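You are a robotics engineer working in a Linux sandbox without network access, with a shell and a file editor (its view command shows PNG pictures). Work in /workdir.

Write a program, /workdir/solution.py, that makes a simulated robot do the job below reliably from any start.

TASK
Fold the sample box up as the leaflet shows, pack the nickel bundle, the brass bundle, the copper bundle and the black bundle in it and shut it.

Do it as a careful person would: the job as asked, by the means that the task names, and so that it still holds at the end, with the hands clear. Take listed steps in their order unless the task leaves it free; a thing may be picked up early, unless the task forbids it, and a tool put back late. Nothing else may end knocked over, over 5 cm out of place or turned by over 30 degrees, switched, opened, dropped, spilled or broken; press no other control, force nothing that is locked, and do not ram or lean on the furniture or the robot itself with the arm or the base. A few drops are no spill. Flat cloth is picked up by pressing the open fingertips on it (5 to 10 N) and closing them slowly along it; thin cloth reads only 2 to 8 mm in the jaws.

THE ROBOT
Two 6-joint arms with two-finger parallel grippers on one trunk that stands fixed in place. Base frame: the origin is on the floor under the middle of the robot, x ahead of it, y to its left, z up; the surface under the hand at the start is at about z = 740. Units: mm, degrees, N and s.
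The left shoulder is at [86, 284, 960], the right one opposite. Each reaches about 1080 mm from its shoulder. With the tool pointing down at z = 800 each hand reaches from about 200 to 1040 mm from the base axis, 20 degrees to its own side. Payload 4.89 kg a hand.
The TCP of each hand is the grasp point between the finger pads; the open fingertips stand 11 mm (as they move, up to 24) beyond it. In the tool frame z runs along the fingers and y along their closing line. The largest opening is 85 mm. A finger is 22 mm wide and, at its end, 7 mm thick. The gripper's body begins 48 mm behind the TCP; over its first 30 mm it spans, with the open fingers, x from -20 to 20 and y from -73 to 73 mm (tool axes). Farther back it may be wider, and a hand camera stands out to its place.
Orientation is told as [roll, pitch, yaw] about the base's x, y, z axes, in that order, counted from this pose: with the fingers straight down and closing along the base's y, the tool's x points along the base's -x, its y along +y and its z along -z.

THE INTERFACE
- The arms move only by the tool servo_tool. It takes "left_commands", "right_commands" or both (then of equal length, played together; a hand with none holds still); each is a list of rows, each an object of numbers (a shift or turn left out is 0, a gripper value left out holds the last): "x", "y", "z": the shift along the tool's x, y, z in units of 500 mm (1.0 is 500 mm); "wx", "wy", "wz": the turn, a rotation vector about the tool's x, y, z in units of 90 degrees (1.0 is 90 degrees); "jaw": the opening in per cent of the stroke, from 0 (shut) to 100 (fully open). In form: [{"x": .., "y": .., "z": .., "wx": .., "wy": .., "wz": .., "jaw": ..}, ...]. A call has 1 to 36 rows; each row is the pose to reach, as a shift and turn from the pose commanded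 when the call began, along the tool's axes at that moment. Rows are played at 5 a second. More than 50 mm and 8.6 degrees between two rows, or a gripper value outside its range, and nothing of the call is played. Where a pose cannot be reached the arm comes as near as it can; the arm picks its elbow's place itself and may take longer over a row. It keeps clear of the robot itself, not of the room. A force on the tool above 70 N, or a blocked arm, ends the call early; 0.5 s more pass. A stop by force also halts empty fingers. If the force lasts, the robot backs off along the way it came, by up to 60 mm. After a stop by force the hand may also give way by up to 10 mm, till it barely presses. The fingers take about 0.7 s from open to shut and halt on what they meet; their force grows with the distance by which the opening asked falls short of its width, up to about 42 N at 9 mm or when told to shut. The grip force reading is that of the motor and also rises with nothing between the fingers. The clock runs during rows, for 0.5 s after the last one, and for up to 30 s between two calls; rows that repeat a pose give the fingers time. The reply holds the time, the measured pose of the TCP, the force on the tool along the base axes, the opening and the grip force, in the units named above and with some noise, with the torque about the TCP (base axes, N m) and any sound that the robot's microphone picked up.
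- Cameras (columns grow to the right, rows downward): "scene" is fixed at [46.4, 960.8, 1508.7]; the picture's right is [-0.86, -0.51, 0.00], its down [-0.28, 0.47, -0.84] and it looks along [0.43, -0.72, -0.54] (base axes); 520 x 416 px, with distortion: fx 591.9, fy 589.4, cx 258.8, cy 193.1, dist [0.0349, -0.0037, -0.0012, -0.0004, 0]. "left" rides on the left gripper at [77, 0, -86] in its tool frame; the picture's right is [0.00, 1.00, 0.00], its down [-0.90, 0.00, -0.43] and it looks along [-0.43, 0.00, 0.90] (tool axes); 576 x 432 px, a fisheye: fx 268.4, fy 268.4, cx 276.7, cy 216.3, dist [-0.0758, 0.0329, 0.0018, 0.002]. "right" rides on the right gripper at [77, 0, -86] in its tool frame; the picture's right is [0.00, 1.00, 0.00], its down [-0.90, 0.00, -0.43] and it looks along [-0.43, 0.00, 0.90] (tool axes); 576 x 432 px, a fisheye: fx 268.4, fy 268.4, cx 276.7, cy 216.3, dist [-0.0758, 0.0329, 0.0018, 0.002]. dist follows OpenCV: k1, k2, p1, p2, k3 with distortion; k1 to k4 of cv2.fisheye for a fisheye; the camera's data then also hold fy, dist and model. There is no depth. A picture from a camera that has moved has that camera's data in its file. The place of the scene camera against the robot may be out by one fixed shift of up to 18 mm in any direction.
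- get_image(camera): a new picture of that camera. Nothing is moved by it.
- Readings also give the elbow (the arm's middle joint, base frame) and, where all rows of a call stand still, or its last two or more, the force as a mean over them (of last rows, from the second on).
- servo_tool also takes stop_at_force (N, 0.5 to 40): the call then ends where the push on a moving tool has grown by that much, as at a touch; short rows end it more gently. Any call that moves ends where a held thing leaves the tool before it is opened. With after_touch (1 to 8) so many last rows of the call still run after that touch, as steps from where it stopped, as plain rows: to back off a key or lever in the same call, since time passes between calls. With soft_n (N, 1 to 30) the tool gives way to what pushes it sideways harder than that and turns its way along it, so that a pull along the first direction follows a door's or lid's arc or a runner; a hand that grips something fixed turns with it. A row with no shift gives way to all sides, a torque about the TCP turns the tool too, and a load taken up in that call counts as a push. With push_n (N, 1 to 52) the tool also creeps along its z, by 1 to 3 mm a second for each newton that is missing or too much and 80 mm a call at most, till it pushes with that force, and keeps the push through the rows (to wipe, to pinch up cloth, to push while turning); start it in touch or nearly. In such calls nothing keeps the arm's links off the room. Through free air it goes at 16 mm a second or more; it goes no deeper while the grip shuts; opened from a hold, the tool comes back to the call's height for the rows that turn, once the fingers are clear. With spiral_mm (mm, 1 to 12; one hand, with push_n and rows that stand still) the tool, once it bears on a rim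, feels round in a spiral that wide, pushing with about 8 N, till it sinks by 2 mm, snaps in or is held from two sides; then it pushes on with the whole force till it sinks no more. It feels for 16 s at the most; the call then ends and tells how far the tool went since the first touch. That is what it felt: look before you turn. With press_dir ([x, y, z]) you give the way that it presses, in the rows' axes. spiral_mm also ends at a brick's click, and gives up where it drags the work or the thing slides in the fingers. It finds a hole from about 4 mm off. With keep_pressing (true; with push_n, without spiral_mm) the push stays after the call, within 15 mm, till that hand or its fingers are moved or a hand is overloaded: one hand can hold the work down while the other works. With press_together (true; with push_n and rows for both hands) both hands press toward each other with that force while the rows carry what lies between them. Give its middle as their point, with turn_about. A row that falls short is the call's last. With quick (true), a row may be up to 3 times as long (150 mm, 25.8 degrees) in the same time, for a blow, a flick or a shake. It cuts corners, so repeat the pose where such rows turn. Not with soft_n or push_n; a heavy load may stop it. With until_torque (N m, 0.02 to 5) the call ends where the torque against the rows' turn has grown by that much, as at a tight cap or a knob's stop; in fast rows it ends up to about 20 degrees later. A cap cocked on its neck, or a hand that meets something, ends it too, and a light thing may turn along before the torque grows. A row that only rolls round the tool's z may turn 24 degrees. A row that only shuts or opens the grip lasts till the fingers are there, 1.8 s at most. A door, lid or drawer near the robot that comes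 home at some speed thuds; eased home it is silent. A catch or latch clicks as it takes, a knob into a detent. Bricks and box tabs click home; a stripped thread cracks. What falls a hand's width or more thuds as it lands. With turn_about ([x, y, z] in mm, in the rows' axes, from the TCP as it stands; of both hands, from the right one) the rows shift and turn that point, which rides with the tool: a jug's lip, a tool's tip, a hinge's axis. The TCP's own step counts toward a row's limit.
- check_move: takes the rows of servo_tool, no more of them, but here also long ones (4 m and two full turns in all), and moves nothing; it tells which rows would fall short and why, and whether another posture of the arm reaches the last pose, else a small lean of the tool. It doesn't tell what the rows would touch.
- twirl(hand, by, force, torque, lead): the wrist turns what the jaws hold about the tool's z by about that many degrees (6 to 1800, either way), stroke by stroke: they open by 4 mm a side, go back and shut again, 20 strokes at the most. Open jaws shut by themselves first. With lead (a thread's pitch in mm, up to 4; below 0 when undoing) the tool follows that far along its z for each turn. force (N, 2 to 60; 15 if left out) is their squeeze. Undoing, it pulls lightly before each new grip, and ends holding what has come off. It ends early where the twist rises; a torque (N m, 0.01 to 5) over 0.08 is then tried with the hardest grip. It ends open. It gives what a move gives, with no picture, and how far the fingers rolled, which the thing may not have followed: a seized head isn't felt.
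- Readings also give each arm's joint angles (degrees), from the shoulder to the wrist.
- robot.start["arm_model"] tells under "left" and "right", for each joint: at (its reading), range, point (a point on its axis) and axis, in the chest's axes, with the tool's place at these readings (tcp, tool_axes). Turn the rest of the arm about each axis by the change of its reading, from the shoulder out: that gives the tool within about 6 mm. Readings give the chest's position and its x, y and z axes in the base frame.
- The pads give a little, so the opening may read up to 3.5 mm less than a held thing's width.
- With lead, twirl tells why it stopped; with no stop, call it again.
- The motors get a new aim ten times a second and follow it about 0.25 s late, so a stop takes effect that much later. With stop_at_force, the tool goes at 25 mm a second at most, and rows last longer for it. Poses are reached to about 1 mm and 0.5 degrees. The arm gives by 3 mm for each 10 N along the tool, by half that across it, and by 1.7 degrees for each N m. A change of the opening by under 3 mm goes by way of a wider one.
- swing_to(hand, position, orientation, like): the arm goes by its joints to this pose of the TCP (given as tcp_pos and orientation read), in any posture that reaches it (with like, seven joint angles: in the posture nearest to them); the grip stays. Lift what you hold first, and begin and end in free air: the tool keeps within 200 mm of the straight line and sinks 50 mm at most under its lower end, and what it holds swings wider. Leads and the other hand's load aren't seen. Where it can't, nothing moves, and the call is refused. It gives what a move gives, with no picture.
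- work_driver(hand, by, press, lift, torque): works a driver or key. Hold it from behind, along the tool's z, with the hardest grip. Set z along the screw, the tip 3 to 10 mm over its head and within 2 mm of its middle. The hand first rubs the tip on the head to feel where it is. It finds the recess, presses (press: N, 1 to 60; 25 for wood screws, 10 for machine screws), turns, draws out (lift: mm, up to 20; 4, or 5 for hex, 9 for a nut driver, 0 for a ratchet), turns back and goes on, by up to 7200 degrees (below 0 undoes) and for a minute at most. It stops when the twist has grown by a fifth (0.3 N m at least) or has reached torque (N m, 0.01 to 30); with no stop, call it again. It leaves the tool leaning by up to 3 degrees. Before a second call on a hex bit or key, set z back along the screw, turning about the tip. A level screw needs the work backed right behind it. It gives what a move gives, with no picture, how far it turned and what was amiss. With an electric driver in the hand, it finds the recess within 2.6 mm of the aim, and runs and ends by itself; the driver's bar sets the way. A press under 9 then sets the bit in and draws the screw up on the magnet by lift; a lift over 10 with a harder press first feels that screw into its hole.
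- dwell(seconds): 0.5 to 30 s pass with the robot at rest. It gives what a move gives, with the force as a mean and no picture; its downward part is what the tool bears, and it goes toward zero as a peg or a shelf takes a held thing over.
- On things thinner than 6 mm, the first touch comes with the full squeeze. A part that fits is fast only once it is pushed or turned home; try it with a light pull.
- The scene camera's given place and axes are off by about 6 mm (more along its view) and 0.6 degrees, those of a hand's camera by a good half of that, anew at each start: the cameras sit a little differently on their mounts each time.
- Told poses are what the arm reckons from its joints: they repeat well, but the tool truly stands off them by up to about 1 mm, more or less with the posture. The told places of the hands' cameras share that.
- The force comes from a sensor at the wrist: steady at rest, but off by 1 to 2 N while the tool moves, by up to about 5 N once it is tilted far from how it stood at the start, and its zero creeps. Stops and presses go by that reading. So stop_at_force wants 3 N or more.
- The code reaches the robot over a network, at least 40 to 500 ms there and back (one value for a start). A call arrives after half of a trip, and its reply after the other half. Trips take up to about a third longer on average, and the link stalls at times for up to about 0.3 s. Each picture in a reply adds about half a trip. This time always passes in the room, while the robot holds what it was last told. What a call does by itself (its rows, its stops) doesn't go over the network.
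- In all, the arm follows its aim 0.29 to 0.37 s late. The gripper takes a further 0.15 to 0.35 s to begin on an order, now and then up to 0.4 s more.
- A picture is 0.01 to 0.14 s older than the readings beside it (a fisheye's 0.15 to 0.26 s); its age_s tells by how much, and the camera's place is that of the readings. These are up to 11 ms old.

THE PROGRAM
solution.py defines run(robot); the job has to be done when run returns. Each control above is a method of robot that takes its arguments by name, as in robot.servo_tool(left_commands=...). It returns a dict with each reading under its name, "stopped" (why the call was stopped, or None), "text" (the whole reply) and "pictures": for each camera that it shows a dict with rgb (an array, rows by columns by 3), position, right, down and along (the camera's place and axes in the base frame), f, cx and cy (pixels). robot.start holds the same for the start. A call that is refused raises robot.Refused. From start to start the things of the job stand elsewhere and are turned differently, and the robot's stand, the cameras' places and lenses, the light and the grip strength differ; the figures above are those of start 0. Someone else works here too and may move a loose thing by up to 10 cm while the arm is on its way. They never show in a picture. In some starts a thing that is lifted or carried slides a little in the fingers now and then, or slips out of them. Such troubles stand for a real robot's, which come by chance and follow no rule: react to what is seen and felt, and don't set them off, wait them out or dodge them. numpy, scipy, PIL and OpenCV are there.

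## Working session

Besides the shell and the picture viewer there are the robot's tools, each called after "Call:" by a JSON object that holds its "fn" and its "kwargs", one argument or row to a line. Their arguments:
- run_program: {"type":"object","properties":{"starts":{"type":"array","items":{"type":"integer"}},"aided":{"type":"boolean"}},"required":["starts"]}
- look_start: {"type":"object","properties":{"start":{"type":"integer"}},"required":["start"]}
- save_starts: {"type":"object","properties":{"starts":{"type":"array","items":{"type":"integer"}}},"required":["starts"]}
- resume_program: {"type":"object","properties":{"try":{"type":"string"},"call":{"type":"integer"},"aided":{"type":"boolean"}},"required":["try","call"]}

Start 0 reads:
time_s: 0.0
left_tcp_pos: [672.0, 401.8, 1006.2]
left_orientation: [0.0, -0.1, 0.1]
left_contact_force: [0.0, 0.0, 0.0]
left_moment: [0.0, 0.0, 0.0]
left_opening: 85.2
left_grasp_force: 0.1
left_joint angles: [-10.9, 16.9, 0.0, 90.7, 107.6, 90.0, -10.9]
left_elbow: [182.9, 437.1, 1366.9]
right_tcp_pos: [559.3, -250.0, 1056.9]
right_orientation: [0.0, 0.0, -0.1]
right_contact_force: [0.0, 0.0, 0.0]
right_moment: [0.0, 0.0, 0.0]
right_opening: 85.2
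right_grasp_force: 0.0
right_joint angles: [4.1, 3.7, 0.0, 98.8, 102.6, 90.0, 4.2]
right_elbow: [87.0, -410.9, 1384.0]
chest position: [-0.1, -0.0, 959.9]
chest axes: [[1.0, 0.0, 0.0], [0.0, 1.0, 0.0], [0.0, 0.0, 1.0]]
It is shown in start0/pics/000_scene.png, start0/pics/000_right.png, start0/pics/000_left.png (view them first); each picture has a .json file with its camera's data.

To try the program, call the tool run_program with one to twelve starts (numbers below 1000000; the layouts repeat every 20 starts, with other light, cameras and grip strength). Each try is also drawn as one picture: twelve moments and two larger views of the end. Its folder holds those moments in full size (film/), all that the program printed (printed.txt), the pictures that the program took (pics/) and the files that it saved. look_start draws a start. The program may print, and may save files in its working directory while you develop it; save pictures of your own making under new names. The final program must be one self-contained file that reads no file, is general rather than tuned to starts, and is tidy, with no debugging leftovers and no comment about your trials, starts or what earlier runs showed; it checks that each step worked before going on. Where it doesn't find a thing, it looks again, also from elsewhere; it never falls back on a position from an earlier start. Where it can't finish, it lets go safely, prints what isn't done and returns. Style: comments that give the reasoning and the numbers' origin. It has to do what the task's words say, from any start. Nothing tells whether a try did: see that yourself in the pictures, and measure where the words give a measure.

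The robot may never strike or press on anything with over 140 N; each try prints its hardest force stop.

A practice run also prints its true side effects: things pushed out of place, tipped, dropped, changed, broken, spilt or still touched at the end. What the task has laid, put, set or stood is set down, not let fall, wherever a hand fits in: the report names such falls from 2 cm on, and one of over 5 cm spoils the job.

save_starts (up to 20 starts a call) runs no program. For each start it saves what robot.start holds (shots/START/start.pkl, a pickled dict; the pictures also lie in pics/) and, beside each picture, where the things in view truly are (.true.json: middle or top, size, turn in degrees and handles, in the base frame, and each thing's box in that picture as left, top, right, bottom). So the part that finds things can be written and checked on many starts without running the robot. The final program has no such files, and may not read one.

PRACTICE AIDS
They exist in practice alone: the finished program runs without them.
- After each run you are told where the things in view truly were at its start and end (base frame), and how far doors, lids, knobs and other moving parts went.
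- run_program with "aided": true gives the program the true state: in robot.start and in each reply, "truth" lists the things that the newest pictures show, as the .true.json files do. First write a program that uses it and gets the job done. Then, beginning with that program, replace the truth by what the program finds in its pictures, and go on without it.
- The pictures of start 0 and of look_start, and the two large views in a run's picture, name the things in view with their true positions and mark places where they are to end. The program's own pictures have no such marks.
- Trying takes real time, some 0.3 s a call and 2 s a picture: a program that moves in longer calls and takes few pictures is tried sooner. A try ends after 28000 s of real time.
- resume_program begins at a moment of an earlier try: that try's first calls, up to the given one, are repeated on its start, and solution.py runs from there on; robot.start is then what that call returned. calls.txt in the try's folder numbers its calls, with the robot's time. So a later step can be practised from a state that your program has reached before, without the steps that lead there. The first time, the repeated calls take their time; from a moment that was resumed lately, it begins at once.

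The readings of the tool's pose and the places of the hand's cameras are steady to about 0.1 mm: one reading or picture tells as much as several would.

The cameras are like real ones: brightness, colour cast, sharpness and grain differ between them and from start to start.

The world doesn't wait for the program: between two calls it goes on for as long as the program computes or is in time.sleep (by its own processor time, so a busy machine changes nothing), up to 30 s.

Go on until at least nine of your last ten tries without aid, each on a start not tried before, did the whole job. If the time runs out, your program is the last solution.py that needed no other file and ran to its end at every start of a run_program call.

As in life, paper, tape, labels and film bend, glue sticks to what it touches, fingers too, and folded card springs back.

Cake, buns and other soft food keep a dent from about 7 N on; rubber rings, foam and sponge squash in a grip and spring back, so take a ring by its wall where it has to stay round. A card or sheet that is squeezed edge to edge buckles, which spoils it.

```bash
cd /workdir; ls -laR . | head -60; nproc; free -g; python3 -c "import numpy, scipy, cv2, PIL; print(numpy.__version__, scipy.__version__, cv2.__version__, PIL.__version__)"; python3 --version
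```

```text
.:
total 16
drwxr-xr-x  4 agent agent 4096 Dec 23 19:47 .
drwxr-xr-x 22 root  root  4096 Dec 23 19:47 ..
drwxr-xr-x  2 agent agent 4096 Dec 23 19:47 pics
drwxr-xr-x  3 agent agent 4096 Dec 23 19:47 start0

./pics:
total 8
drwxr-xr-x 2 agent agent 4096 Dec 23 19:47 .
drwxr-xr-x 4 agent agent 4096 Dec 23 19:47 ..

./start0:
total 12
drwxr-xr-x 3 agent agent 4096 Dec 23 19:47 .
drwxr-xr-x 4 agent agent 4096 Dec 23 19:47 ..
drwxr-xr-x 2 agent agent 4096 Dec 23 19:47 pics

./start0/pics:
total 1028
drwxr-xr-x 2 agent agent   4096 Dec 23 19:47 .
drwxr-xr-x 3 agent agent   4096 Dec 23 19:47 ..
-rw-r--r-- 1 agent agent    268 Jan  1  1970 000_left.json
-rw-r--r-- 1 agent agent 361077 Jan  1  1970 000_left.png
-rw-r--r-- 1 agent agent    269 Jan  1  1970 000_right.json
-rw-r--r-- 1 agent agent 313427 Jan  1  1970 000_right.png
-rw-r--r-- 1 agent agent    273 Jan  1  1970 000_scene.json
-rw-r--r-- 1 agent agent 350081 Jan  1  1970 000_scene.png
2
               total        used        free      shared  buff/cache   available
Mem:               3           0           3           0           0           3
Swap:              0           0           0
2.3.5 1.16.1 4.12.0 12.3.0
Python 3.13.15
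```

View /workdir/start0/pics/000_scene.png

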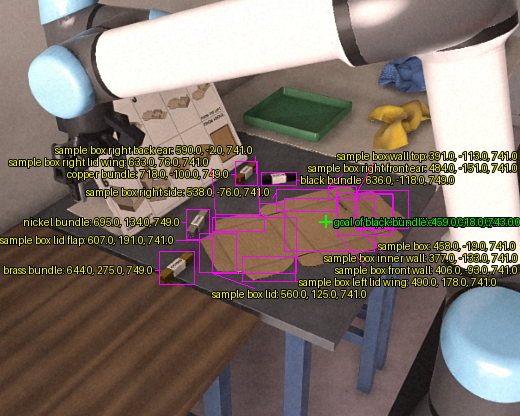

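View /workdir/start0/pics/000_right.png

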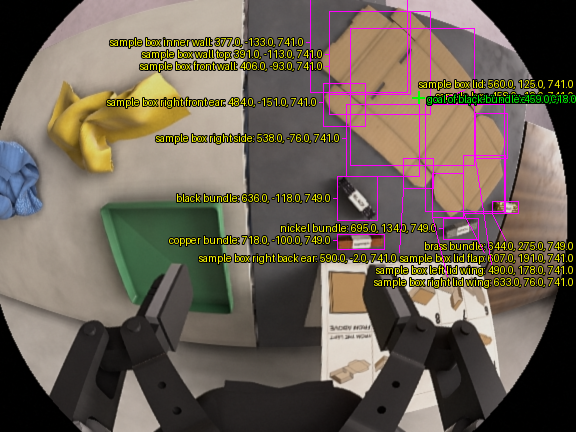

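View /workdir/start0/pics/000_left.png

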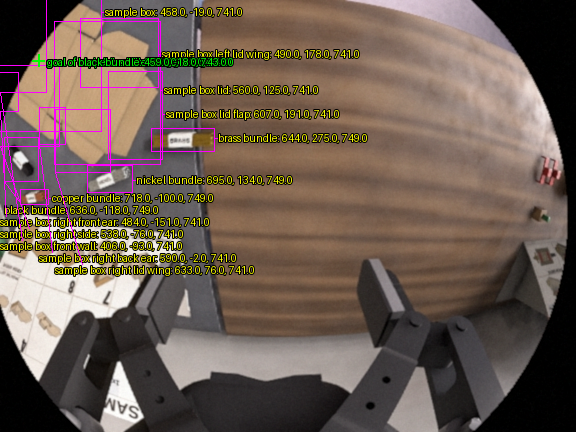

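Call:
{"fn": "save_starts", "kwargs": {
  "starts": [0,1,2,3,4,5,6,7,8,9,10,11,12,13,14,15,16,17,18,19]
}}

```text
shots/0: start.pkl, pics/000_scene.true.json, pics/000_right.true.json, pics/000_left.true.json
shots/1: start.pkl, pics/000_scene.true.json, pics/000_right.true.json, pics/000_left.true.json
shots/2: start.pkl, pics/000_scene.true.json, pics/000_right.true.json, pics/000_left.true.json
shots/3: start.pkl, pics/000_scene.true.json, pics/000_right.true.json, pics/000_left.true.json
shots/4: start.pkl, pics/000_scene.true.json, pics/000_right.true.json, pics/000_left.true.json
shots/5: start.pkl, pics/000_scene.true.json, pics/000_right.true.json, pics/000_left.true.json
shots/6: start.pkl, pics/000_scene.true.json, pics/000_right.true.json, pics/000_left.true.json
shots/7: start.pkl, pics/000_scene.true.json, pics/000_right.true.json, pics/000_left.true.json
shots/8: start.pkl, pics/000_scene.true.json, pics/000_right.true.json, pics/000_left.true.json
shots/9: start.pkl, pics/000_scene.true.json, pics/000_right.true.json, pics/000_left.true.json
shots/10: start.pkl, pics/000_scene.true.json, pics/000_right.true.json, pics/000_left.true.json
shots/11: start.pkl, pics/000_scene.true.json, pics/000_right.true.json, pics/000_left.true.json
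shots/12: start.pkl, pics/000_scene.true.json, pics/000_right.true.json, pics/000_left.true.json
shots/13: start.pkl, pics/000_scene.true.json, pics/000_right.true.json, pics/000_left.true.json
shots/14: start.pkl, pics/000_scene.true.json, pics/000_right.true.json, pics/000_left.true.json
shots/15: start.pkl, pics/000_scene.true.json, pics/000_right.true.json, pics/000_left.true.json
shots/16: start.pkl, pics/000_scene.true.json, pics/000_right.true.json, pics/000_left.true.json
shots/17: start.pkl, pics/000_scene.true.json, pics/000_right.true.json, pics/000_left.true.json
shots/18: start.pkl, pics/000_scene.true.json, pics/000_right.true.json, pics/000_left.true.json
shots/19: start.pkl, pics/000_scene.true.json, pics/000_right.true.json, pics/000_left.true.json
```

```bash
cd /workdir; cat start0/pics/*.json; ls -R shots | head -40
```

```text
{"position": [595.6, 401.3, 1092.8], "right": [-0.0033, 1.0, 0.0012], "down": [0.9022, 0.0025, 0.4315], "along": [0.4315, 0.0025, -0.9022], "f": 268.4, "cx": 276.7, "cy": 216.3, "fy": 268.4, "dist": [-0.0758, 0.0329, 0.0018, 0.002], "model": "fisheye", "age_s": 0.208}{"position": [482.7, -249.7, 1141.8], "right": [-0.0007, 1.0, 0.0009], "down": [0.9025, 0.0002, 0.4306], "along": [0.4306, 0.0011, -0.9025], "f": 268.4, "cx": 276.7, "cy": 216.3, "fy": 268.4, "dist": [-0.0758, 0.0329, 0.0018, 0.002], "model": "fisheye", "age_s": 0.206}{"position": [46.4, 960.8, 1508.7], "right": [-0.8589, -0.5121, 0.0], "down": [-0.2781, 0.4664, -0.8397], "along": [0.43, -0.7212, -0.543], "f": 591.9, "cx": 258.8, "cy": 193.1, "fy": 589.4, "dist": [0.0349, -0.0037, -0.0012, -0.0004, 0], "model": "radial", "age_s": 0.061}shots:
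0
1
10
11
12
13
14
15
16
17
18
19
2
3
4
5
6
7
8
9

shots/0:
pics
start.pkl

shots/0/pics:
000_left.json
000_left.png
000_left.true.json
000_right.json
000_right.png
000_right.true.json
000_scene.json
000_scene.png
000_scene.true.json

shots/1:
pics
start.pkl
```

```bash
cd /workdir; python3 -c "
import json,pickle
for c in ['scene','right','left']:
    d=json.load(open(f'shots/0/pics/000_{c}.true.json'))
    print(c)
    if isinstance(d,list):
        for x in d: print(x)
    else: print(d)
s=pickle.load(open('shots/0/start.pkl','rb'))
for k,v in s.items():
    if k!='pictures': print(k,':',v)
for k,v in s['pictures'].items(): print(k,{a:(b if a!='rgb' else b.shape) for a,b in v.items()})
"
python3 -c "
from PIL import Image
for c in ['scene','right','left']:
    W=Image.new('RGB',(4*520,5*416))
    for i in range(20):
        im=Image.open(f'shots/{i}/pics/000_{c}.png').convert('RGB').resize((520,416))
        W.paste(im,((i%4)*520,(i//4)*416))
    W.save(f'pics/all_{c}.png')
"
```

```text
scene
{'time_s': 0.0, 'things': [{'name': 'sample box', 'centre': [458.0, -19.0, 741.0], 'size': [153.0, 138.0, 3.0], 'yaw': -35.0, 'tilt': 0, 'foot_top_z': [740.0, 743.0], 'box': [284, 198, 374, 251]}, {'name': 'nickel bundle', 'centre': [695.0, 134.0, 749.0], 'size': [17.0, 86.0, 18.0], 'yaw': 13.0, 'tilt': 0, 'foot_top_z': [740.0, 758.0], 'box': [186, 209, 209, 239]}, {'name': 'sample box inside', 'top': [459.0, -18.0, 743.0], 'size': [126.0, 101.0], 'yaw': -35.0}, {'name': 'brass bundle', 'centre': [644.0, 275.0, 749.0], 'size': [17.0, 86.0, 18.0], 'yaw': -3.0, 'tilt': 0, 'foot_top_z': [740.0, 758.0], 'box': [159, 251, 194, 284]}, {'name': 'copper bundle', 'centre': [718.0, -100.0, 749.0], 'size': [17.0, 86.0, 18.0], 'yaw': 3.0, 'tilt': 0, 'foot_top_z': [740.0, 758.0], 'box': [235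, 161, 257, 185]}, {'name': 'black bundle', 'centre': [636.0, -118.0, 749.0], 'size': [17.0, 86.0, 18.0], 'yaw': -45.0, 'tilt': 0, 'foot_top_z': [740.0, 758.0], 'box': [261, 172, 296, 185]}, {'name': 'sample box right front ear', 'centre': [484.0, -151.0, 741.0], 'handles': [[469.0, -166.0, 741.0]], 'moves': 'turns', 'axis': [-0.82, 0.58, 0.0], 'pivot': [501.0, -130.0, 741.0], 'now': -0.0, 'shut_open': [90.0, 0.0], 'box': [328, 186, 356, 198]}, {'name': 'sample box lid flap', 'centre': [607.0, 191.0, 741.0], 'handles': [[612.0, 199.0, 741.0]], 'moves': 'turns', 'axis': [0.82, -0.58, 0.0], 'pivot': [597.0, 177.0, 741.0], 'now': 0.0, 'shut_open': [90.0, 0.0], 'box': [199, 233, 236, 272]}, {'name': 'sample box right side', 'centre': [538.0, -76.0, 741.0], 'moves': 'turns', 'axis': [-0.58, -0.82, 0.0], 'pivot': [521.0, -63.0, 741.0], 'now': 0.0, 'shut_open': [90.0, 0.0], 'box': [276, 189, 336, 211]}, {'name': 'sample box inner wall', 'centre': [377.0, -133.0, 741.0], 'handles': [[370.0, -144.0, 741.0]], 'moves': 'turns', 'axis': [-0.82, 0.58, 0.0], 'pivot': [389.0, -116.0, 741.0], 'now': 0.0, 'shut_open': [90.0, 0.0], 'box': [357, 190, 408, 228]}, {'name': 'sample box wall top', 'centre': [391.0, -113.0, 741.0], 'moves': 'turns', 'axis': [-0.82, 0.58, 0.0], 'pivot': [393.0, -110.0, 741.0], 'now': -0.0, 'shut_open': [90.0, 0.0], 'box': [355, 194, 393, 229]}, {'name': 'sample box front wall', 'centre': [406.0, -93.0, 741.0], 'moves': 'turns', 'axis': [-0.82, 0.58, 0.0], 'pivot': [418.0, -75.0, 741.0], 'now': -0.0, 'shut_open': [90.0, 0.0], 'box': [337, 193, 392, 235]}, {'name': 'sample box left lid wing', 'centre': [490.0, 178.0, 741.0], 'handles': [[486.0, 192.0, 741.0]], 'moves': 'turns', 'axis': [0.58, 0.82, 0.0], 'pivot': [501.0, 167.0, 741.0], 'now': 0.0, 'shut_open': [90.0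, 0.0], 'box': [242, 256, 295, 281]}, {'name': 'sample box lid', 'centre': [560.0, 125.0, 741.0], 'moves': 'turns', 'axis': [0.82, -0.58, 0.0], 'pivot': [523.0, 73.0, 741.0], 'now': 0.0, 'shut_open': [90.0, 0.0], 'box': [212, 217, 296, 273]}, {'name': 'sample box right back ear', 'centre': [590.0, -2.0, 741.0], 'handles': [[597.0, 15.0, 741.0]], 'moves': 'turns', 'axis': [0.82, -0.58, 0.0], 'pivot': [577.0, -22.0, 741.0], 'now': 0.0, 'shut_open': [90.0, 0.0], 'box': [259, 203, 284, 217]}, {'name': 'sample box right lid wing', 'centre': [633.0, 76.0, 741.0], 'handles': [[648.0, 78.0, 741.0]], 'moves': 'turns', 'axis': [-0.58, -0.82, 0.0], 'pivot': [619.0, 83.0, 741.0], 'now': 0.0, 'shut_open': [90.0, 0.0], 'box': [215, 214, 264, 231]}]}
right
{'time_s': 0.0, 'things': [{'name': 'sample box', 'centre': [458.0, -19.0, 741.0], 'size': [153.0, 138.0, 3.0], 'yaw': -35.0, 'tilt': 0, 'foot_top_z': [740.0, 743.0], 'box': [350, 28, 474, 165]}, {'name': 'nickel bundle', 'centre': [695.0, 134.0, 749.0], 'size': [17.0, 86.0, 18.0], 'yaw': 13.0, 'tilt': 0, 'foot_top_z': [740.0, 758.0], 'box': [443, 218, 478, 239]}, {'name': 'sample box inside', 'top': [459.0, -18.0, 743.0], 'size': [126.0, 101.0], 'yaw': -35.0}, {'name': 'brass bundle', 'centre': [644.0, 275.0, 749.0], 'size': [17.0, 86.0, 18.0], 'yaw': -3.0, 'tilt': 0, 'foot_top_z': [740.0, 758.0], 'box': [492, 201, 518, 213]}, {'name': 'copper bundle', 'centre': [718.0, -100.0, 749.0], 'size': [17.0, 86.0, 18.0], 'yaw': 3.0, 'tilt': 0, 'foot_top_z': [740.0, 758.0], 'box': [337, 234, 384, 249]}, {'name': 'black bundle', 'centre': [636.0, -118.0, 749.0], 'size': [17.0, 86.0, 18.0], 'yaw': -45.0, 'tilt': 0, 'foot_top_z': [740.0, 758.0], 'box': [337, 176, 377, 220]}, {'name': 'sample box right front ear', 'centre': [484.0, -151.0, 741.0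], 'handles': [[469.0, -166.0, 741.0]], 'moves': 'turns', 'axis': [-0.82, 0.58, 0.0], 'pivot': [501.0, -130.0, 741.0], 'now': -0.0, 'shut_open': [90.0, 0.0], 'box': [323, 83, 365, 126]}, {'name': 'sample box lid flap', 'centre': [607.0, 191.0, 741.0], 'handles': [[612.0, 199.0, 741.0]], 'moves': 'turns', 'axis': [0.82, -0.58, 0.0], 'pivot': [597.0, 177.0, 741.0], 'now': 0.0, 'shut_open': [90.0, 0.0], 'box': [463, 155, 505, 213]}, {'name': 'sample box right side', 'centre': [538.0, -76.0, 741.0], 'moves': 'turns', 'axis': [-0.58, -0.82, 0.0], 'pivot': [521.0, -63.0, 741.0], 'now': 0.0, 'shut_open': [90.0, 0.0], 'box': [346, 104, 419, 176]}, {'name': 'sample box inner wall', 'centre': [377.0, -133.0, 741.0], 'handles': [[370.0, -144.0, 741.0]], 'moves': 'turns', 'axis': [-0.82, 0.58, 0.0], 'pivot': [389.0, -116.0, 741.0], 'now': 0.0, 'shut_open': [90.0, 0.0], 'box': [310, -2, 407, 92]}, {'name': 'sample box wall top', 'centre': [391.0, -113.0, 741.0], 'moves': 'turns', 'axis': [-0.82, 0.58, 0.0], 'pivot': [393.0, -110.0, 741.0], 'now': -0.0, 'shut_open': [90.0, 0.0], 'box': [329, 11, 410, 94]}, {'name': 'sample box front wall', 'centre': [406.0, -93.0, 741.0], 'moves': 'turns', 'axis': [-0.82, 0.58, 0.0], 'pivot': [418.0, -75.0, 741.0], 'now': -0.0, 'shut_open': [90.0, 0.0], 'box': [329, 11, 430, 114]}, {'name': 'sample box left lid wing', 'centre': [490.0, 178.0, 741.0], 'handles': [[486.0, 192.0, 741.0]], 'moves': 'turns', 'axis': [0.58, 0.82, 0.0], 'pivot': [501.0, 167.0, 741.0], 'now': 0.0, 'shut_open': [90.0, 0.0], 'box': [475, 113, 507, 158]}, {'name': 'sample box lid', 'centre': [560.0, 125.0, 741.0], 'moves': 'turns', 'axis': [0.82, -0.58, 0.0], 'pivot': [523.0, 73.0, 741.0], 'now': 0.0, 'shut_open': [90.0, 0.0], 'box': [425, 104, 504, 211]}, {'name': 'sample box right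 back ear', 'centre': [590.0, -2.0, 741.0], 'handles': [[597.0, 15.0, 741.0]], 'moves': 'turns', 'axis': [0.82, -0.58, 0.0], 'pivot': [577.0, -22.0, 741.0], 'now': 0.0, 'shut_open': [90.0, 0.0], 'box': [403, 158, 433, 188]}, {'name': 'sample box right lid wing', 'centre': [633.0, 76.0, 741.0], 'handles': [[648.0, 78.0, 741.0]], 'moves': 'turns', 'axis': [-0.58, -0.82, 0.0], 'pivot': [619.0, 83.0, 741.0], 'now': 0.0, 'shut_open': [90.0, 0.0], 'box': [432, 173, 463, 217]}]}
left
{'time_s': 0.0, 'things': [{'name': 'sample box', 'centre': [458.0, -19.0, 741.0], 'size': [153.0, 138.0, 3.0], 'yaw': -35.0, 'tilt': 0, 'foot_top_z': [740.0, 743.0], 'box': [-3, -20, 101, 131]}, {'name': 'nickel bundle', 'centre': [695.0, 134.0, 749.0], 'size': [17.0, 86.0, 18.0], 'yaw': 13.0, 'tilt': 0, 'foot_top_z': [740.0, 758.0], 'box': [87, 165, 132, 192]}, {'name': 'sample box inside', 'top': [459.0, -18.0, 743.0], 'size': [126.0, 101.0], 'yaw': -35.0}, {'name': 'brass bundle', 'centre': [644.0, 275.0, 749.0], 'size': [17.0, 86.0, 18.0], 'yaw': -3.0, 'tilt': 0, 'foot_top_z': [740.0, 758.0], 'box': [151, 128, 214, 151]}, {'name': 'copper bundle', 'centre': [718.0, -100.0, 749.0], 'size': [17.0, 86.0, 18.0], 'yaw': 3.0, 'tilt': 0, 'foot_top_z': [740.0, 758.0], 'box': [20, 189, 48, 204]}, {'name': 'black bundle', 'centre': [636.0, -118.0, 749.0], 'size': [17.0, 86.0, 18.0], 'yaw': -45.0, 'tilt': 0, 'foot_top_z': [740.0, 758.0], 'box': [4, 137, 38, 181]}, {'name': 'sample box right front ear', 'centre': [484.0, -151.0, 741.0], 'handles': [[469.0, -166.0, 741.0]], 'moves': 'turns', 'axis': [-0.82, 0.58, 0.0], 'pivot': [501.0, -130.0, 741.0], 'now': -0.0, 'shut_open': [90.0, 0.0], 'box': [-6, 72, 18, 111]}, {'name': 'sample box lid flap', 'centre': [607.0, 191.0, 741.0], 'handles': [[612.0, 199.0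, 741.0]], 'moves': 'turns', 'axis': [0.82, -0.58, 0.0], 'pivot': [597.0, 177.0, 741.0], 'now': 0.0, 'shut_open': [90.0, 0.0], 'box': [108, 71, 162, 159]}, {'name': 'sample box right side', 'centre': [538.0, -76.0, 741.0], 'moves': 'turns', 'axis': [-0.58, -0.82, 0.0], 'pivot': [521.0, -63.0, 741.0], 'now': 0.0, 'shut_open': [90.0, 0.0], 'box': [-1, 65, 59, 146]}, {'name': 'sample box inner wall', 'centre': [377.0, -133.0, 741.0], 'handles': [[370.0, -144.0, 741.0]], 'moves': 'turns', 'axis': [-0.82, 0.58, 0.0], 'pivot': [389.0, -116.0, 741.0], 'now': 0.0, 'shut_open': [90.0, 0.0]}, {'name': 'sample box wall top', 'centre': [391.0, -113.0, 741.0], 'moves': 'turns', 'axis': [-0.82, 0.58, 0.0], 'pivot': [393.0, -110.0, 741.0], 'now': -0.0, 'shut_open': [90.0, 0.0]}, {'name': 'sample box front wall', 'centre': [406.0, -93.0, 741.0], 'moves': 'turns', 'axis': [-0.82, 0.58, 0.0], 'pivot': [418.0, -75.0, 741.0], 'now': -0.0, 'shut_open': [90.0, 0.0], 'box': [-1, -1, 46, 92]}, {'name': 'sample box left lid wing', 'centre': [490.0, 178.0, 741.0], 'handles': [[486.0, 192.0, 741.0]], 'moves': 'turns', 'axis': [0.58, 0.82, 0.0], 'pivot': [501.0, 167.0, 741.0], 'now': 0.0, 'shut_open': [90.0, 0.0], 'box': [80, 18, 158, 87]}, {'name': 'sample box lid', 'centre': [560.0, 125.0, 741.0], 'moves': 'turns', 'axis': [0.82, -0.58, 0.0], 'pivot': [523.0, 73.0, 741.0], 'now': 0.0, 'shut_open': [90.0, 0.0], 'box': [54, 21, 160, 164]}, {'name': 'sample box right back ear', 'centre': [590.0, -2.0, 741.0], 'handles': [[597.0, 15.0, 741.0]], 'moves': 'turns', 'axis': [0.82, -0.58, 0.0], 'pivot': [577.0, -22.0, 741.0], 'now': 0.0, 'shut_open': [90.0, 0.0], 'box': [39, 107, 65, 144]}, {'name': 'sample box right lid wing', 'centre': [633.0, 76.0, 741.0], 'handles': [[648.0, 78.0, 741.0]], 'moves': 'turns',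 'axis': [-0.58, -0.82, 0.0], 'pivot': [619.0, 83.0, 741.0], 'now': 0.0, 'shut_open': [90.0, 0.0], 'box': [55, 109, 110, 172]}]}
stopped : None
text : time_s: 0.0
left_tcp_pos: [672.0, 401.8, 1006.2]
left_orientation: [0.0, -0.1, 0.1]
left_contact_force: [0.0, 0.0, 0.0]
left_moment: [0.0, 0.0, 0.0]
left_opening: 85.2
left_grasp_force: 0.1
left_joint angles: [-10.9, 16.9, 0.0, 90.7, 107.6, 90.0, -10.9]
left_elbow: [182.9, 437.1, 1366.9]
right_tcp_pos: [559.3, -250.0, 1056.9]
right_orientation: [0.0, 0.0, -0.1]
right_contact_force: [0.0, 0.0, 0.0]
right_moment: [0.0, 0.0, 0.0]
right_opening: 85.2
right_grasp_force: 0.0
right_joint angles: [4.1, 3.7, 0.0, 98.8, 102.6, 90.0, 4.2]
right_elbow: [87.0, -410.9, 1384.0]
chest position: [-0.1, -0.0, 959.9]
chest axes: [[1.0, 0.0, 0.0], [0.0, 1.0, 0.0], [0.0, 0.0, 1.0]]
time_s : 0.0
left_tcp_pos : [672.0, 401.8, 1006.2]
left_orientation : [0.0, -0.1, 0.1]
left_contact_force : [0.0, 0.0, 0.0]
left_moment : [0.0, 0.0, 0.0]
left_opening : 85.2
left_grasp_force : 0.1
left_joint angles : [-10.9, 16.9, 0.0, 90.7, 107.6, 90.0, -10.9]
left_elbow : [182.9, 437.1, 1366.9]
right_tcp_pos : [559.3, -250.0, 1056.9]
right_orientation : [0.0, 0.0, -0.1]
right_contact_force : [0.0, 0.0, 0.0]
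right_moment : [0.0, 0.0, 0.0]
right_opening : 85.2
right_grasp_force : 0.0
right_joint angles : [4.1, 3.7, 0.0, 98.8, 102.6, 90.0, 4.2]
right_elbow : [87.0, -410.9, 1384.0]
chest position : [-0.1, -0.0, 959.9]
chest axes : [[1.0, 0.0, 0.0], [0.0, 1.0, 0.0], [0.0, 0.0, 1.0]]
arm_model : {'left': {'at': [-10.94, 16.9, 0.0, 90.69, 107.64, 89.99, -10.86], 'range': [[-170.0, 170.0], [-95.0, 112.0], [0.0, 0.0], [2.0, 164.0], [-66.0, 273.0], [-170.0, 170.0], [-175.0, 175.0]], 'point': [[60.0, 420.0, 0.0], [86.2, 284.5, 0.0], [86.2, 284.5, 0.0], [182.6, 436.6, 406.7], [549.5, 507.5, 288.2], [573.6, 382.8, 288.2], [671.9, 401.7, 188.3]], 'axis': [[0.0, 0.0, -1.0], [-0.1897, 0.9818, 0.0], [0.0, 0.0, 0.0], [-0.1897, 0.9818, 0.0], [0.1897, -0.9818, 0.0], [0.9818, 0.1897, 0.001], [-0.001, 0.0, 1.0]], 'slides': [False, False, False, False, False, False, False], 'tcp': [672.0, 401.7, 46.3], 'tool_axes': [[-1.0, -0.0014, -0.001], [-0.0014, 1.0, 0.0], [0.001, 0.0, -1.0]]}, 'right': {'at': [4.09, 3.73, 0.0, 98.84, 102.55, 90.02, 4.15], 'range': [[-170.0, 170.0], [-95.0, 112.0], [0.0, 0.0], [2.0, 164.0], [-66.0, 273.0], [-170.0, 170.0], [-175.0, 175.0]], 'point': [[60.0, -420.0, 0.0], [50.2, -282.4, 0.0], [50.2, -282.4, 0.0], [87.1, -411.1, 424.1], [468.7, -383.8, 338.8], [459.6, -257.1, 338.8], [559.4, -250.0, 238.8]], 'axis': [[0.0, 0.0, 1.0], [-0.0713, 0.9975, 0.0], [0.0, 0.0, 0.0], [-0.0713, 0.9975, 0.0], [0.0713, -0.9975, 0.0], [-0.9975, -0.0713, 0.0002], [-0.0001, -0.0004, -1.0]], 'slides': [False, False, False, False, False, False, False], 'tcp': [559.4, -250.0, 96.8], 'tool_axes': [[-1.0, 0.0011, 0.0001], [0.0011, 1.0, -0.0004], [-0.0001, -0.0004, -1.0]]}}
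scene {'position': array([  46.4,  960.8, 1508.7]), 'right': array([-0.8589, -0.5121,  0.    ]), 'down': array([-0.2781,  0.4664, -0.8397]), 'along': array([ 0.43  , -0.7212, -0.543 ]), 'f': 591.9, 'cx': 258.8, 'cy': 193.1, 'fy': 589.4, 'dist': array([ 0.0349, -0.0037, -0.0012, -0.0004,  0.    ]), 'model': 'radial', 'age_s': 0.061, 'rgb': (416, 520, 3)}
right {'position': array([ 482.7, -249.7, 1141.8]), 'right': array([-7.e-04,  1.e+00,  9.e-04]), 'down': array([9.025e-01, 2.000e-04, 4.306e-01]), 'along': array([ 0.4306,  0.0011, -0.9025]), 'f': 268.4, 'cx': 276.7, 'cy': 216.3, 'fy': 268.4, 'dist': array([-0.0758,  0.0329,  0.0018,  0.002 ]), 'model': 'fisheye', 'age_s': 0.206, 'rgb': (432, 576, 3)}
left {'position': array([ 595.6,  401.3, 1092.8]), 'right': array([-0.0033,  1.    ,  0.0012]), 'down': array([0.9022, 0.0025, 0.4315]), 'along': array([ 0.4315,  0.0025, -0.9022]), 'f': 268.4, 'cx': 276.7, 'cy': 216.3, 'fy': 268.4, 'dist': array([-0.0758,  0.0329,  0.0018,  0.002 ]), 'model': 'fisheye', 'age_s': 0.208, 'rgb': (432, 576, 3)}
```

View /workdir/pics/all_scene.png

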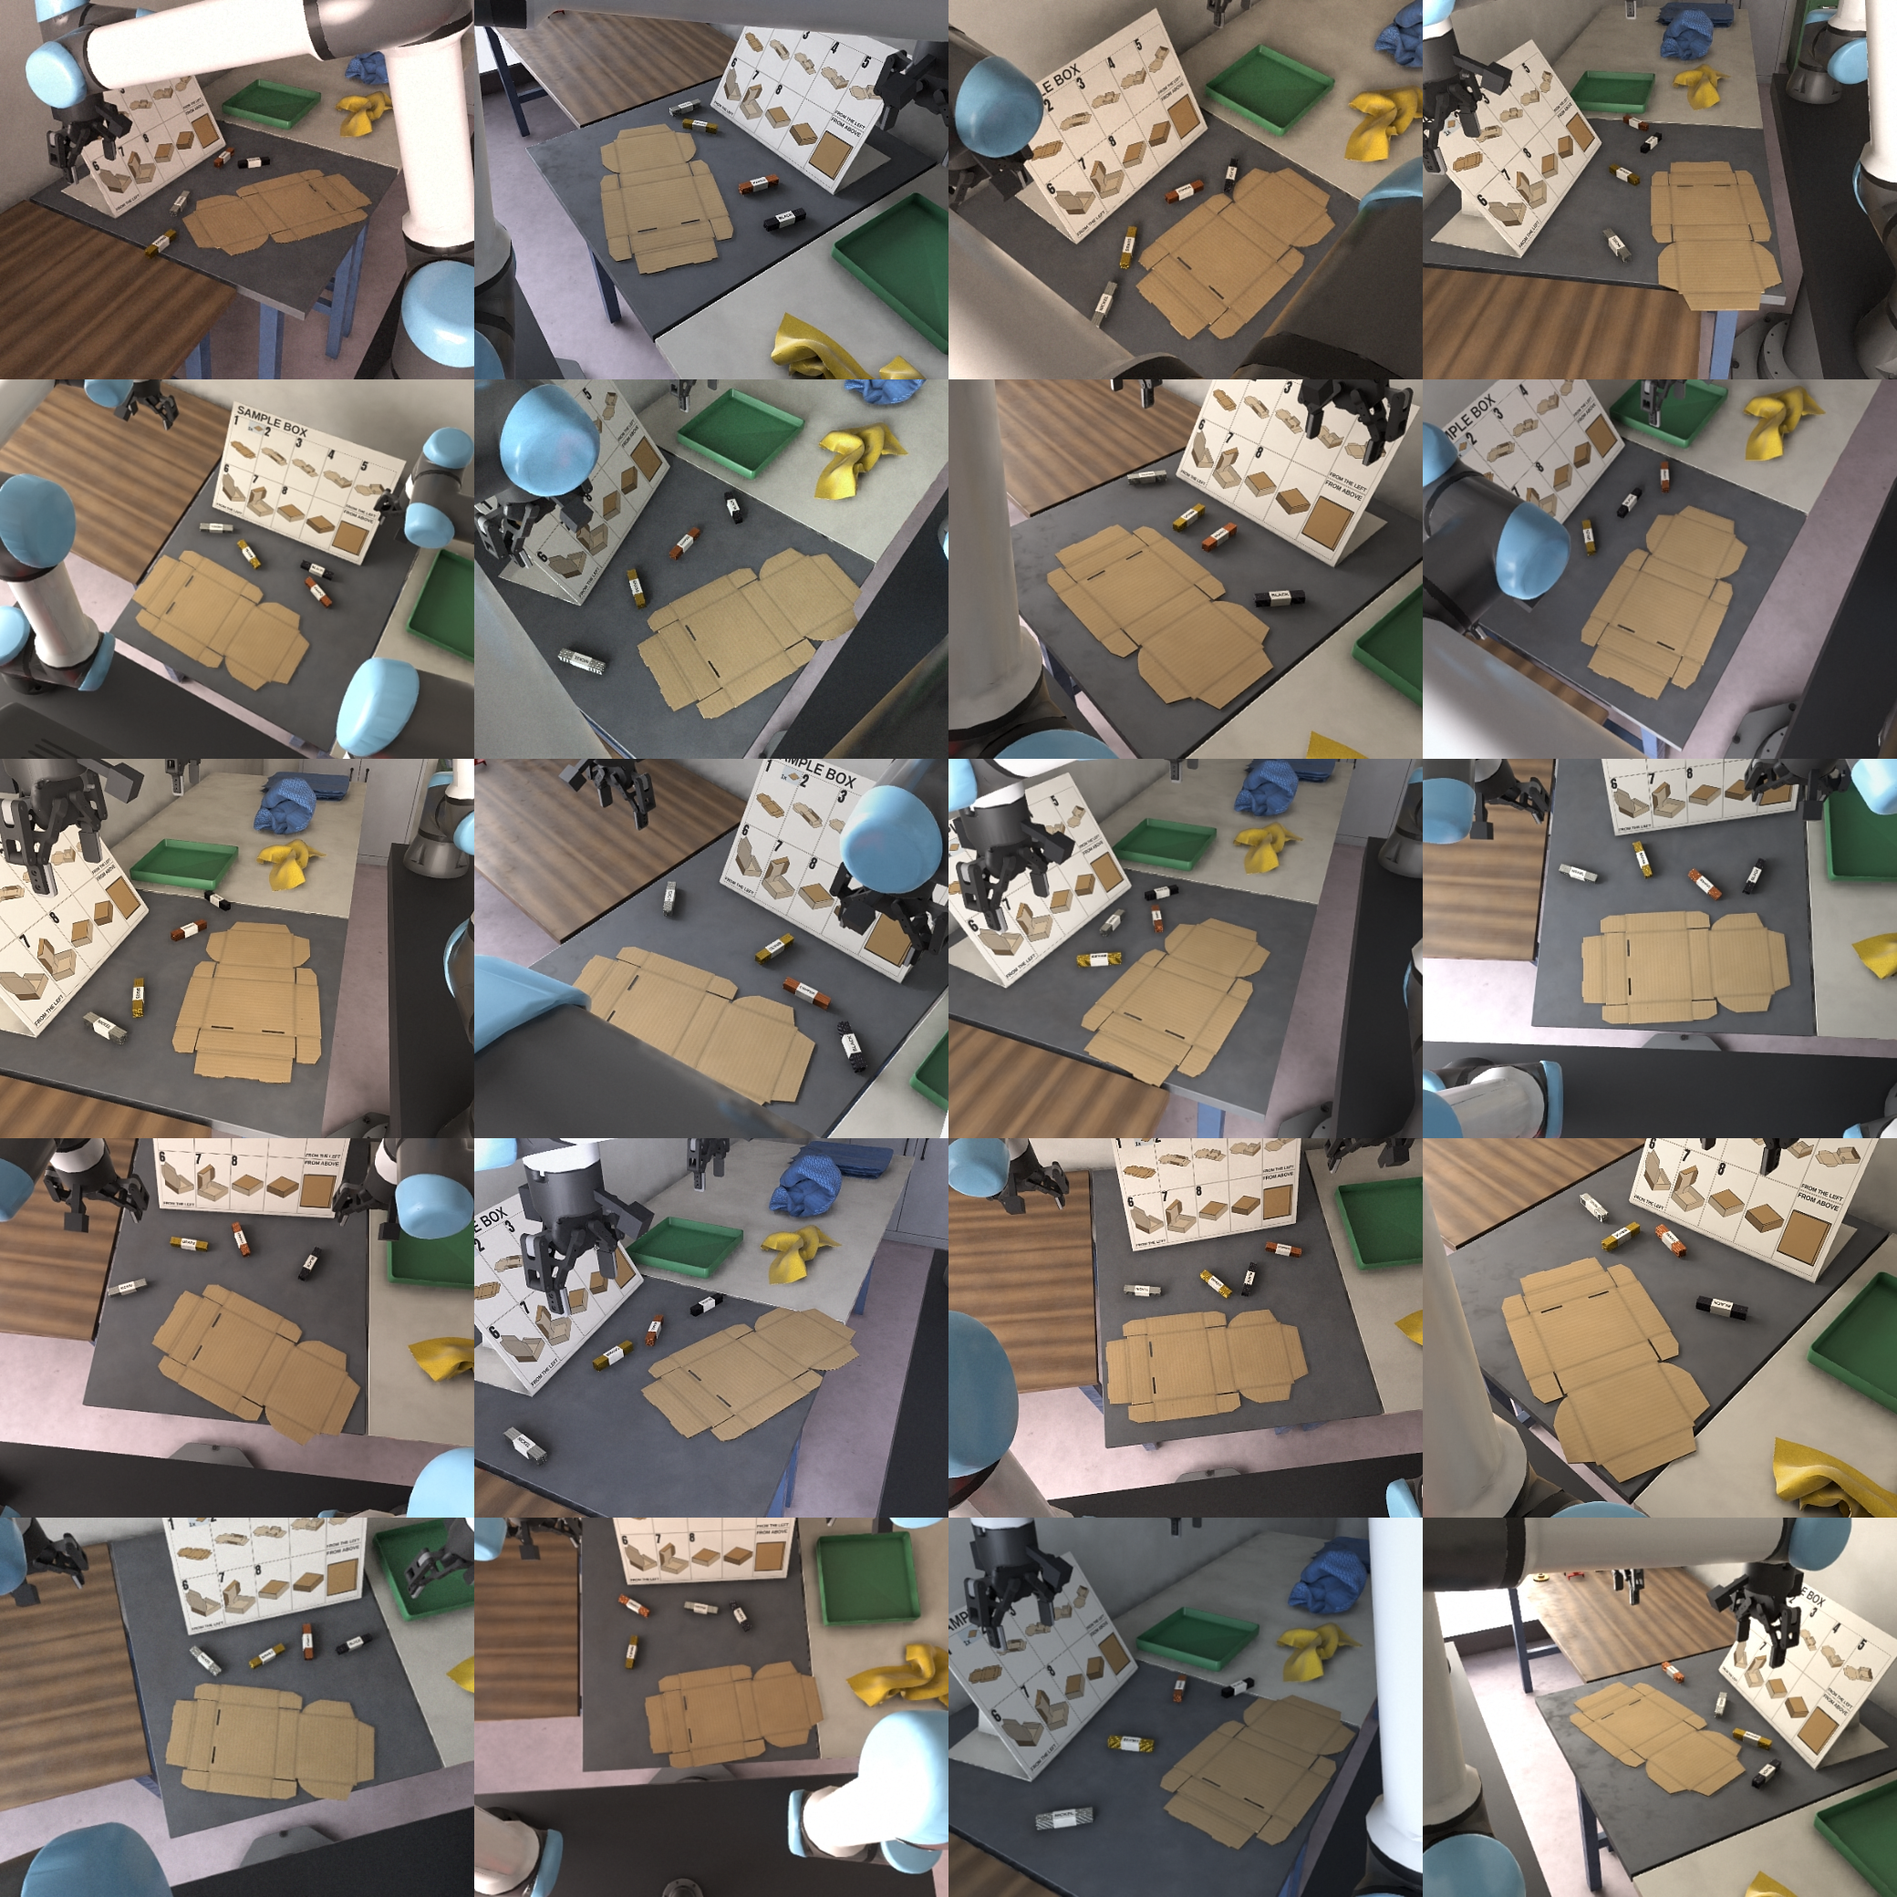

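```bash
cd /workdir; cat > tab.py <<'E'
import json,pickle,numpy as np
for i in range(20):
    T={}
    for c in ['scene','right','left']:
        for x in json.load(open(f'shots/{i}/pics/000_{c}.true.json'))['things']: T[x['name']]=x
    s=pickle.load(open(f'shots/{i}/start.pkl','rb'))
    b=T['sample box']; 
    lid=T.get('sample box lid')
    d=np.array(lid['centre'][:2])-np.array(b['centre'][:2])
    print(i,'box',b['centre'],b['size'],b['yaw'],'liddir %.0f'%np.degrees(np.arctan2(d[1],d[0])),'in',T.get('sample box inside',{}).get('size'),'L',s['left_tcp_pos'],'R',s['right_tcp_pos'])
    print('    ',[(n[:2],T[n]['centre'][:2],T[n]['yaw'],T[n]['size']) for n in T if 'bundle' in n])
    print('    ',[n for n in T if 'bundle' not in n and 'sample' not in n])
E
python3 tab.py
```

```text
0 box [458.0, -19.0, 741.0] [153.0, 138.0, 3.0] -35.0 liddir 55 in [126.0, 101.0] L [672.0, 401.8, 1006.2] R [559.3, -250.0, 1056.9]
     [('ni', [695.0, 134.0], 13.0, [17.0, 86.0, 18.0]), ('br', [644.0, 275.0], -3.0, [17.0, 86.0, 18.0]), ('co', [718.0, -100.0], 3.0, [17.0, 86.0, 18.0]), ('bl', [636.0, -118.0], -45.0, [17.0, 86.0, 18.0])]
     []
1 box [464.0, -105.0, 741.0] [153.0, 138.0, 3.0] -21.0 liddir 69 in [126.0, 101.0] L [569.7, 196.6, 1055.0] R [650.0, -466.5, 1049.0]
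     [('ni', [689.0, 156.0], 87.0, [17.0, 86.0, 18.0]), ('br', [673.0, 67.0], 37.0, [17.0, 86.0, 18.0]), ('co', [654.0, -177.0], 77.0, [17.0, 86.0, 18.0]), ('bl', [631.0, -284.0], -102.0, [17.0, 86.0, 18.0])]
     ['green tray', 'yellow cloth']
2 box [441.0, 5.0, 741.0] [153.0, 138.0, 3.0] 176.0 liddir -95 in [126.0, 101.0] L [625.9, 297.1, 1052.0] R [714.5, -346.3, 997.9]
     [('ni', [536.0, 225.0], -155.0, [17.0, 86.0, 18.0]), ('br', [590.0, 111.0], -145.0, [17.0, 86.0, 18.0]), ('co', [600.0, -64.0], 160.0, [17.0, 86.0, 18.0]), ('bl', [555.0, -167.0], 28.0, [17.0, 86.0, 18.0])]
     ['green tray', 'box leaflet']Traceback (most recent call last):
  File "/workdir/tab.py", line 9, in <module>
    d=np.array(lid['centre'][:2])-np.array(b['centre'][:2])
               ~~~^^^^^^^^^^
TypeError: 'NoneType' object is not subscriptable
```

```bash
cd /workdir; cat > tab.py <<'E'
import json,pickle,numpy as np
for i in range(20):
    T={}
    for c in ['scene','right','left']:
        for x in json.load(open(f'shots/{i}/pics/000_{c}.true.json'))['things']: T[x['name']]=x
    s=pickle.load(open(f'shots/{i}/start.pkl','rb'))
    b=T['sample box']; 
    print(i,'box',b['centre'],b['size'],b['yaw'],'L',np.round(s['left_tcp_pos']),'R',np.round(s['right_tcp_pos']))
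    print('    ',[(n[:2],*map(int,T[n]['centre'][:2]),int(T[n]['yaw'])) for n in T if 'bundle' in n], set(tuple(T[n]['size']) for n in T if 'bundle' in n))
    if 'box leaflet' in T: print('    ',{k:v for k,v in T['box leaflet'].items() if k in('centre','size','yaw','foot_top_z')})
E
python3 tab.py
cat > solution.py <<'E'
import numpy as np
def run(robot):
    print([m for m in dir(robot) if not m.startswith('_')])
    r=robot.swing_to(hand='right',position=[600,-250,1100],orientation=[0,0,0])
    print(r['text'])
    r=robot.swing_to(hand='left',position=[600,350,1100],orientation=[0,0,0])
    r=robot.swing_to(hand='right',position=[600,0,950],orientation=[0,0,0])
    r=robot.get_image(camera='right'); print(r.keys()); print(r['text'])
    r=robot.swing_to(hand='right',position=[540,0,860],orientation=[0,0,0])
    r=robot.get_image(camera='right')
    r=robot.swing_to(hand='right',position=[700,0,980],orientation=[0,-25,0])
    r=robot.get_image(camera='right')
    r=robot.swing_to(hand='right',position=[760,60,950],orientation=[0,-25,0])
    r=robot.get_image(camera='right')
    r=robot.swing_to(hand='right',position=[760,-60,950],orientation=[0,-25,0])
    r=robot.get_image(camera='right')
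    r=robot.get_image(camera='scene')
    r=robot.servo_tool(right_commands=[dict(z=-0.05)])
    print(r.keys(), r['text'], r['pictures'].keys())
    print(r.get('truth'))
E
```

```text
0 box [458.0, -19.0, 741.0] [153.0, 138.0, 3.0] -35.0 L [ 672.  402. 1006.] R [ 559. -250. 1057.]
     [('ni', 695, 134, 13), ('br', 644, 275, -3), ('co', 718, -100, 3), ('bl', 636, -118, -45)] {(17.0, 86.0, 18.0)}
1 box [464.0, -105.0, 741.0] [153.0, 138.0, 3.0] -21.0 L [ 570.  197. 1055.] R [ 650. -466. 1049.]
     [('ni', 689, 156, 87), ('br', 673, 67, 37), ('co', 654, -177, 77), ('bl', 631, -284, -102)] {(17.0, 86.0, 18.0)}
2 box [441.0, 5.0, 741.0] [153.0, 138.0, 3.0] 176.0 L [ 626.  297. 1052.] R [ 714. -346.  998.]
     [('ni', 536, 225, -155), ('br', 590, 111, -145), ('co', 600, -64, 160), ('bl', 555, -167, 28)] {(17.0, 86.0, 18.0)}
     {'centre': [778.0, -35.0, 873.0], 'size': [420.0, 193.0, 265.0], 'yaw': -88.0, 'foot_top_z': [740.0, 1005.0]}
3 box [343.0, 58.0, 741.0] [153.0, 138.0, 3.0] 8.0 L [ 680.  336. 1031.] R [ 529. -186. 1081.]
     [('ni', 507, 214, -140), ('br', 538, -18, 57), ('co', 554, -268, -124), ('bl', 496, -168, -22)] {(17.0, 86.0, 18.0)}
     {'centre': [747.0, 39.0, 873.0], 'size': [420.0, 193.0, 265.0], 'yaw': -97.0, 'foot_top_z': [740.0, 1005.0]}
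4 box [363.0, 173.0, 741.0] [153.0, 138.0, 3.0] 177.0 L [ 636.  440. 1016.] R [ 655. -178.  984.]
     [('ni', 571, 245, 24), ('br', 544, 133, -30), ('co', 531, -67, -25), ('bl', 585, -39, -178)] {(17.0, 86.0, 18.0)}
     {'centre': [734.0, 85.0, 873.0], 'size': [420.0, 193.0, 265.0], 'yaw': -86.0, 'foot_top_z': [740.0, 1005.0]}
5 box [342.0, 21.0, 741.0] [153.0, 138.0, 3.0] 159.0 L [ 530.  182. 1056.] R [ 653. -282.  965.]
     [('ni', 520, 228, -73), ('br', 549, 56, 57), ('co', 545, -91, -178), ('bl', 524, -238, -126)] {(17.0, 86.0, 18.0)}
     {'centre': [761.0, -27.0, 873.0], 'size': [420.0, 193.0, 265.0], 'yaw': -74.0, 'foot_top_z': [740.0, 1005.0]}
6 box [383.0, -55.0, 741.0] [153.0, 138.0, 3.0] 179.0 L [542. 145. 981.] R [ 596. -260. 1034.]
     [('ni', 600, 191, 63), ('br', 575, 21, 100), ('co', 580, -63, 95), ('bl', 545, -246, -124)] {(17.0, 86.0, 18.0)}
     {'centre': [768.0, -41.0, 873.0], 'size': [420.0, 193.0, 265.0], 'yaw': -87.0, 'foot_top_z': [740.0, 1005.0]}
7 box [463.0, 38.0, 741.0] [153.0, 138.0, 3.0] -174.0 L [595. 249. 980.] R [ 609. -236.  989.]
     [('ni', 704, 108, -179), ('br', 687, -34, -136), ('co', 636, -275, -148), ('bl', 665, -164, -178)] {(17.0, 86.0, 18.0)}
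     {'centre': [865.0, -107.0, 873.0], 'size': [420.0, 193.0, 265.0], 'yaw': -86.0, 'foot_top_z': [740.0, 1005.0]}
8 box [397.0, 156.0, 741.0] [153.0, 138.0, 3.0] -171.0 L [ 565.  343. 1066.] R [ 609. -136. 1036.]
     [('ni', 610, 283, 72), ('br', 592, 197, 24), ('co', 584, -35, -34), ('bl', 565, -181, -125)] {(17.0, 86.0, 18.0)}
     {'centre': [805.0, 112.0, 873.0], 'size': [420.0, 193.0, 265.0], 'yaw': -90.0, 'foot_top_z': [740.0, 1005.0]}
9 box [453.0, 95.0, 741.0] [153.0, 138.0, 3.0] -160.0 L [601. 305. 984.] R [ 623. -174. 1020.]
     [('ni', 662, 274, -50), ('br', 707, 31, 83), ('co', 667, -75, -170), ('bl', 633, -191, -36)] {(17.0, 86.0, 18.0)}
10 box [455.0, 182.0, 741.0] [153.0, 138.0, 3.0] 172.0 L [621. 308. 988.] R [ 546. -128. 1058.]
     [('ni', 668, 4, 179), ('br', 632, 128, -63), ('co', 583, -46, 29), ('bl', 616, -153, -43)] {(17.0, 86.0, 18.0)}
11 box [336.0, 80.0, 741.0] [153.0, 138.0, 3.0] -175.0 L [ 531.  330. 1017.] R [ 549. -118. 1066.]
     [('ni', 538, 266, 164), ('br', 577, 124, 112), ('co', 522, -17, -43), ('bl', 545, -126, -115)] {(17.0, 86.0, 18.0)}
     {'centre': [770.0, 1.0, 873.0], 'size': [420.0, 193.0, 265.0], 'yaw': -79.0, 'foot_top_z': [740.0, 1005.0]}
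12 box [398.0, -57.0, 741.0] [153.0, 138.0, 3.0] 158.0 L [ 537.  160. 1028.] R [ 594. -282.  985.]
     [('ni', 514, 191, -156), ('br', 639, 70, 176), ('co', 664, -49, -65), ('bl', 618, -213, 66)] {(17.0, 86.0, 18.0)}
13 box [446.0, -1.0, 741.0] [153.0, 138.0, 3.0] 153.0 L [ 542.  247. 1043.] R [ 612. -249. 1009.]
     [('ni', 673, 295, 77), ('br', 676, 54, 164), ('co', 646, -51, -164), ('bl', 590, -180, -20)] {(17.0, 86.0, 18.0)}
14 box [409.0, 65.0, 741.0] [153.0, 138.0, 3.0] -180.0 L [686. 312. 983.] R [ 657. -294. 1045.]
     [('ni', 597, 134, 169), ('br', 594, -41, 129), ('co', 669, -220, 159), ('bl', 597, -122, 66)] {(17.0, 86.0, 18.0)}
     {'centre': [825.0, -53.0, 873.0], 'size': [420.0, 193.0, 265.0], 'yaw': -85.0, 'foot_top_z': [740.0, 1005.0]}
15 box [365.0, -40.0, 741.0] [153.0, 138.0, 3.0] 157.0 L [580. 234. 986.] R [ 530. -183. 1041.]
     [('ni', 596, 188, -13), ('br', 565, 80, 87), ('co', 619, 1, -18), ('bl', 540, -181, 23)] {(17.0, 86.0, 18.0)}
     {'centre': [780.0, -44.0, 873.0], 'size': [420.0, 193.0, 265.0], 'yaw': -85.0, 'foot_top_z': [740.0, 1005.0]}
16 box [411.0, 92.0, 741.0] [153.0, 138.0, 3.0] 160.0 L [ 650.  357. 1074.] R [ 503. -247. 1074.]
     [('ni', 607, 133, 121), ('br', 584, -4, -162), ('co', 596, -103, 77), ('bl', 565, -206, -170)] {(17.0, 86.0, 18.0)}
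     {'centre': [776.0, -54.0, 873.0], 'size': [420.0, 193.0, 265.0], 'yaw': -91.0, 'foot_top_z': [740.0, 1005.0]}
17 box [323.0, -87.0, 741.0] [153.0, 138.0, 3.0] -174.0 L [673. 223. 981.] R [ 660. -378. 1036.]
     [('ni', 605, -73, 166), ('br', 496, 109, 78), ('co', 621, 100, -34), ('bl', 580, -174, 116)] {(17.0, 86.0, 18.0)}
     {'centre': [778.0, -93.0, 873.0], 'size': [420.0, 193.0, 265.0], 'yaw': -90.0, 'foot_top_z': [740.0, 1005.0]}
18 box [331.0, -7.0, 741.0] [153.0, 138.0, 3.0] 174.0 L [ 618.  187. 1030.] R [ 673. -364. 1042.]
     [('ni', 535, 246, 132), ('br', 555, 40, -69), ('co', 578, -176, 23), ('bl', 469, -243, 158)] {(17.0, 86.0, 18.0)}
     {'centre': [775.0, 13.0, 873.0], 'size': [420.0, 193.0, 265.0], 'yaw': -81.0, 'foot_top_z': [740.0, 1005.0]}
19 box [488.0, 83.0, 741.0] [153.0, 138.0, 3.0] -164.0 L [542. 260. 982.] R [ 558. -232. 1081.]
     [('ni', 688, 46, 140), ('br', 680, -94, -148), ('co', 653, 228, 4), ('bl', 643, -199, 112)] {(17.0, 86.0, 18.0)}
```

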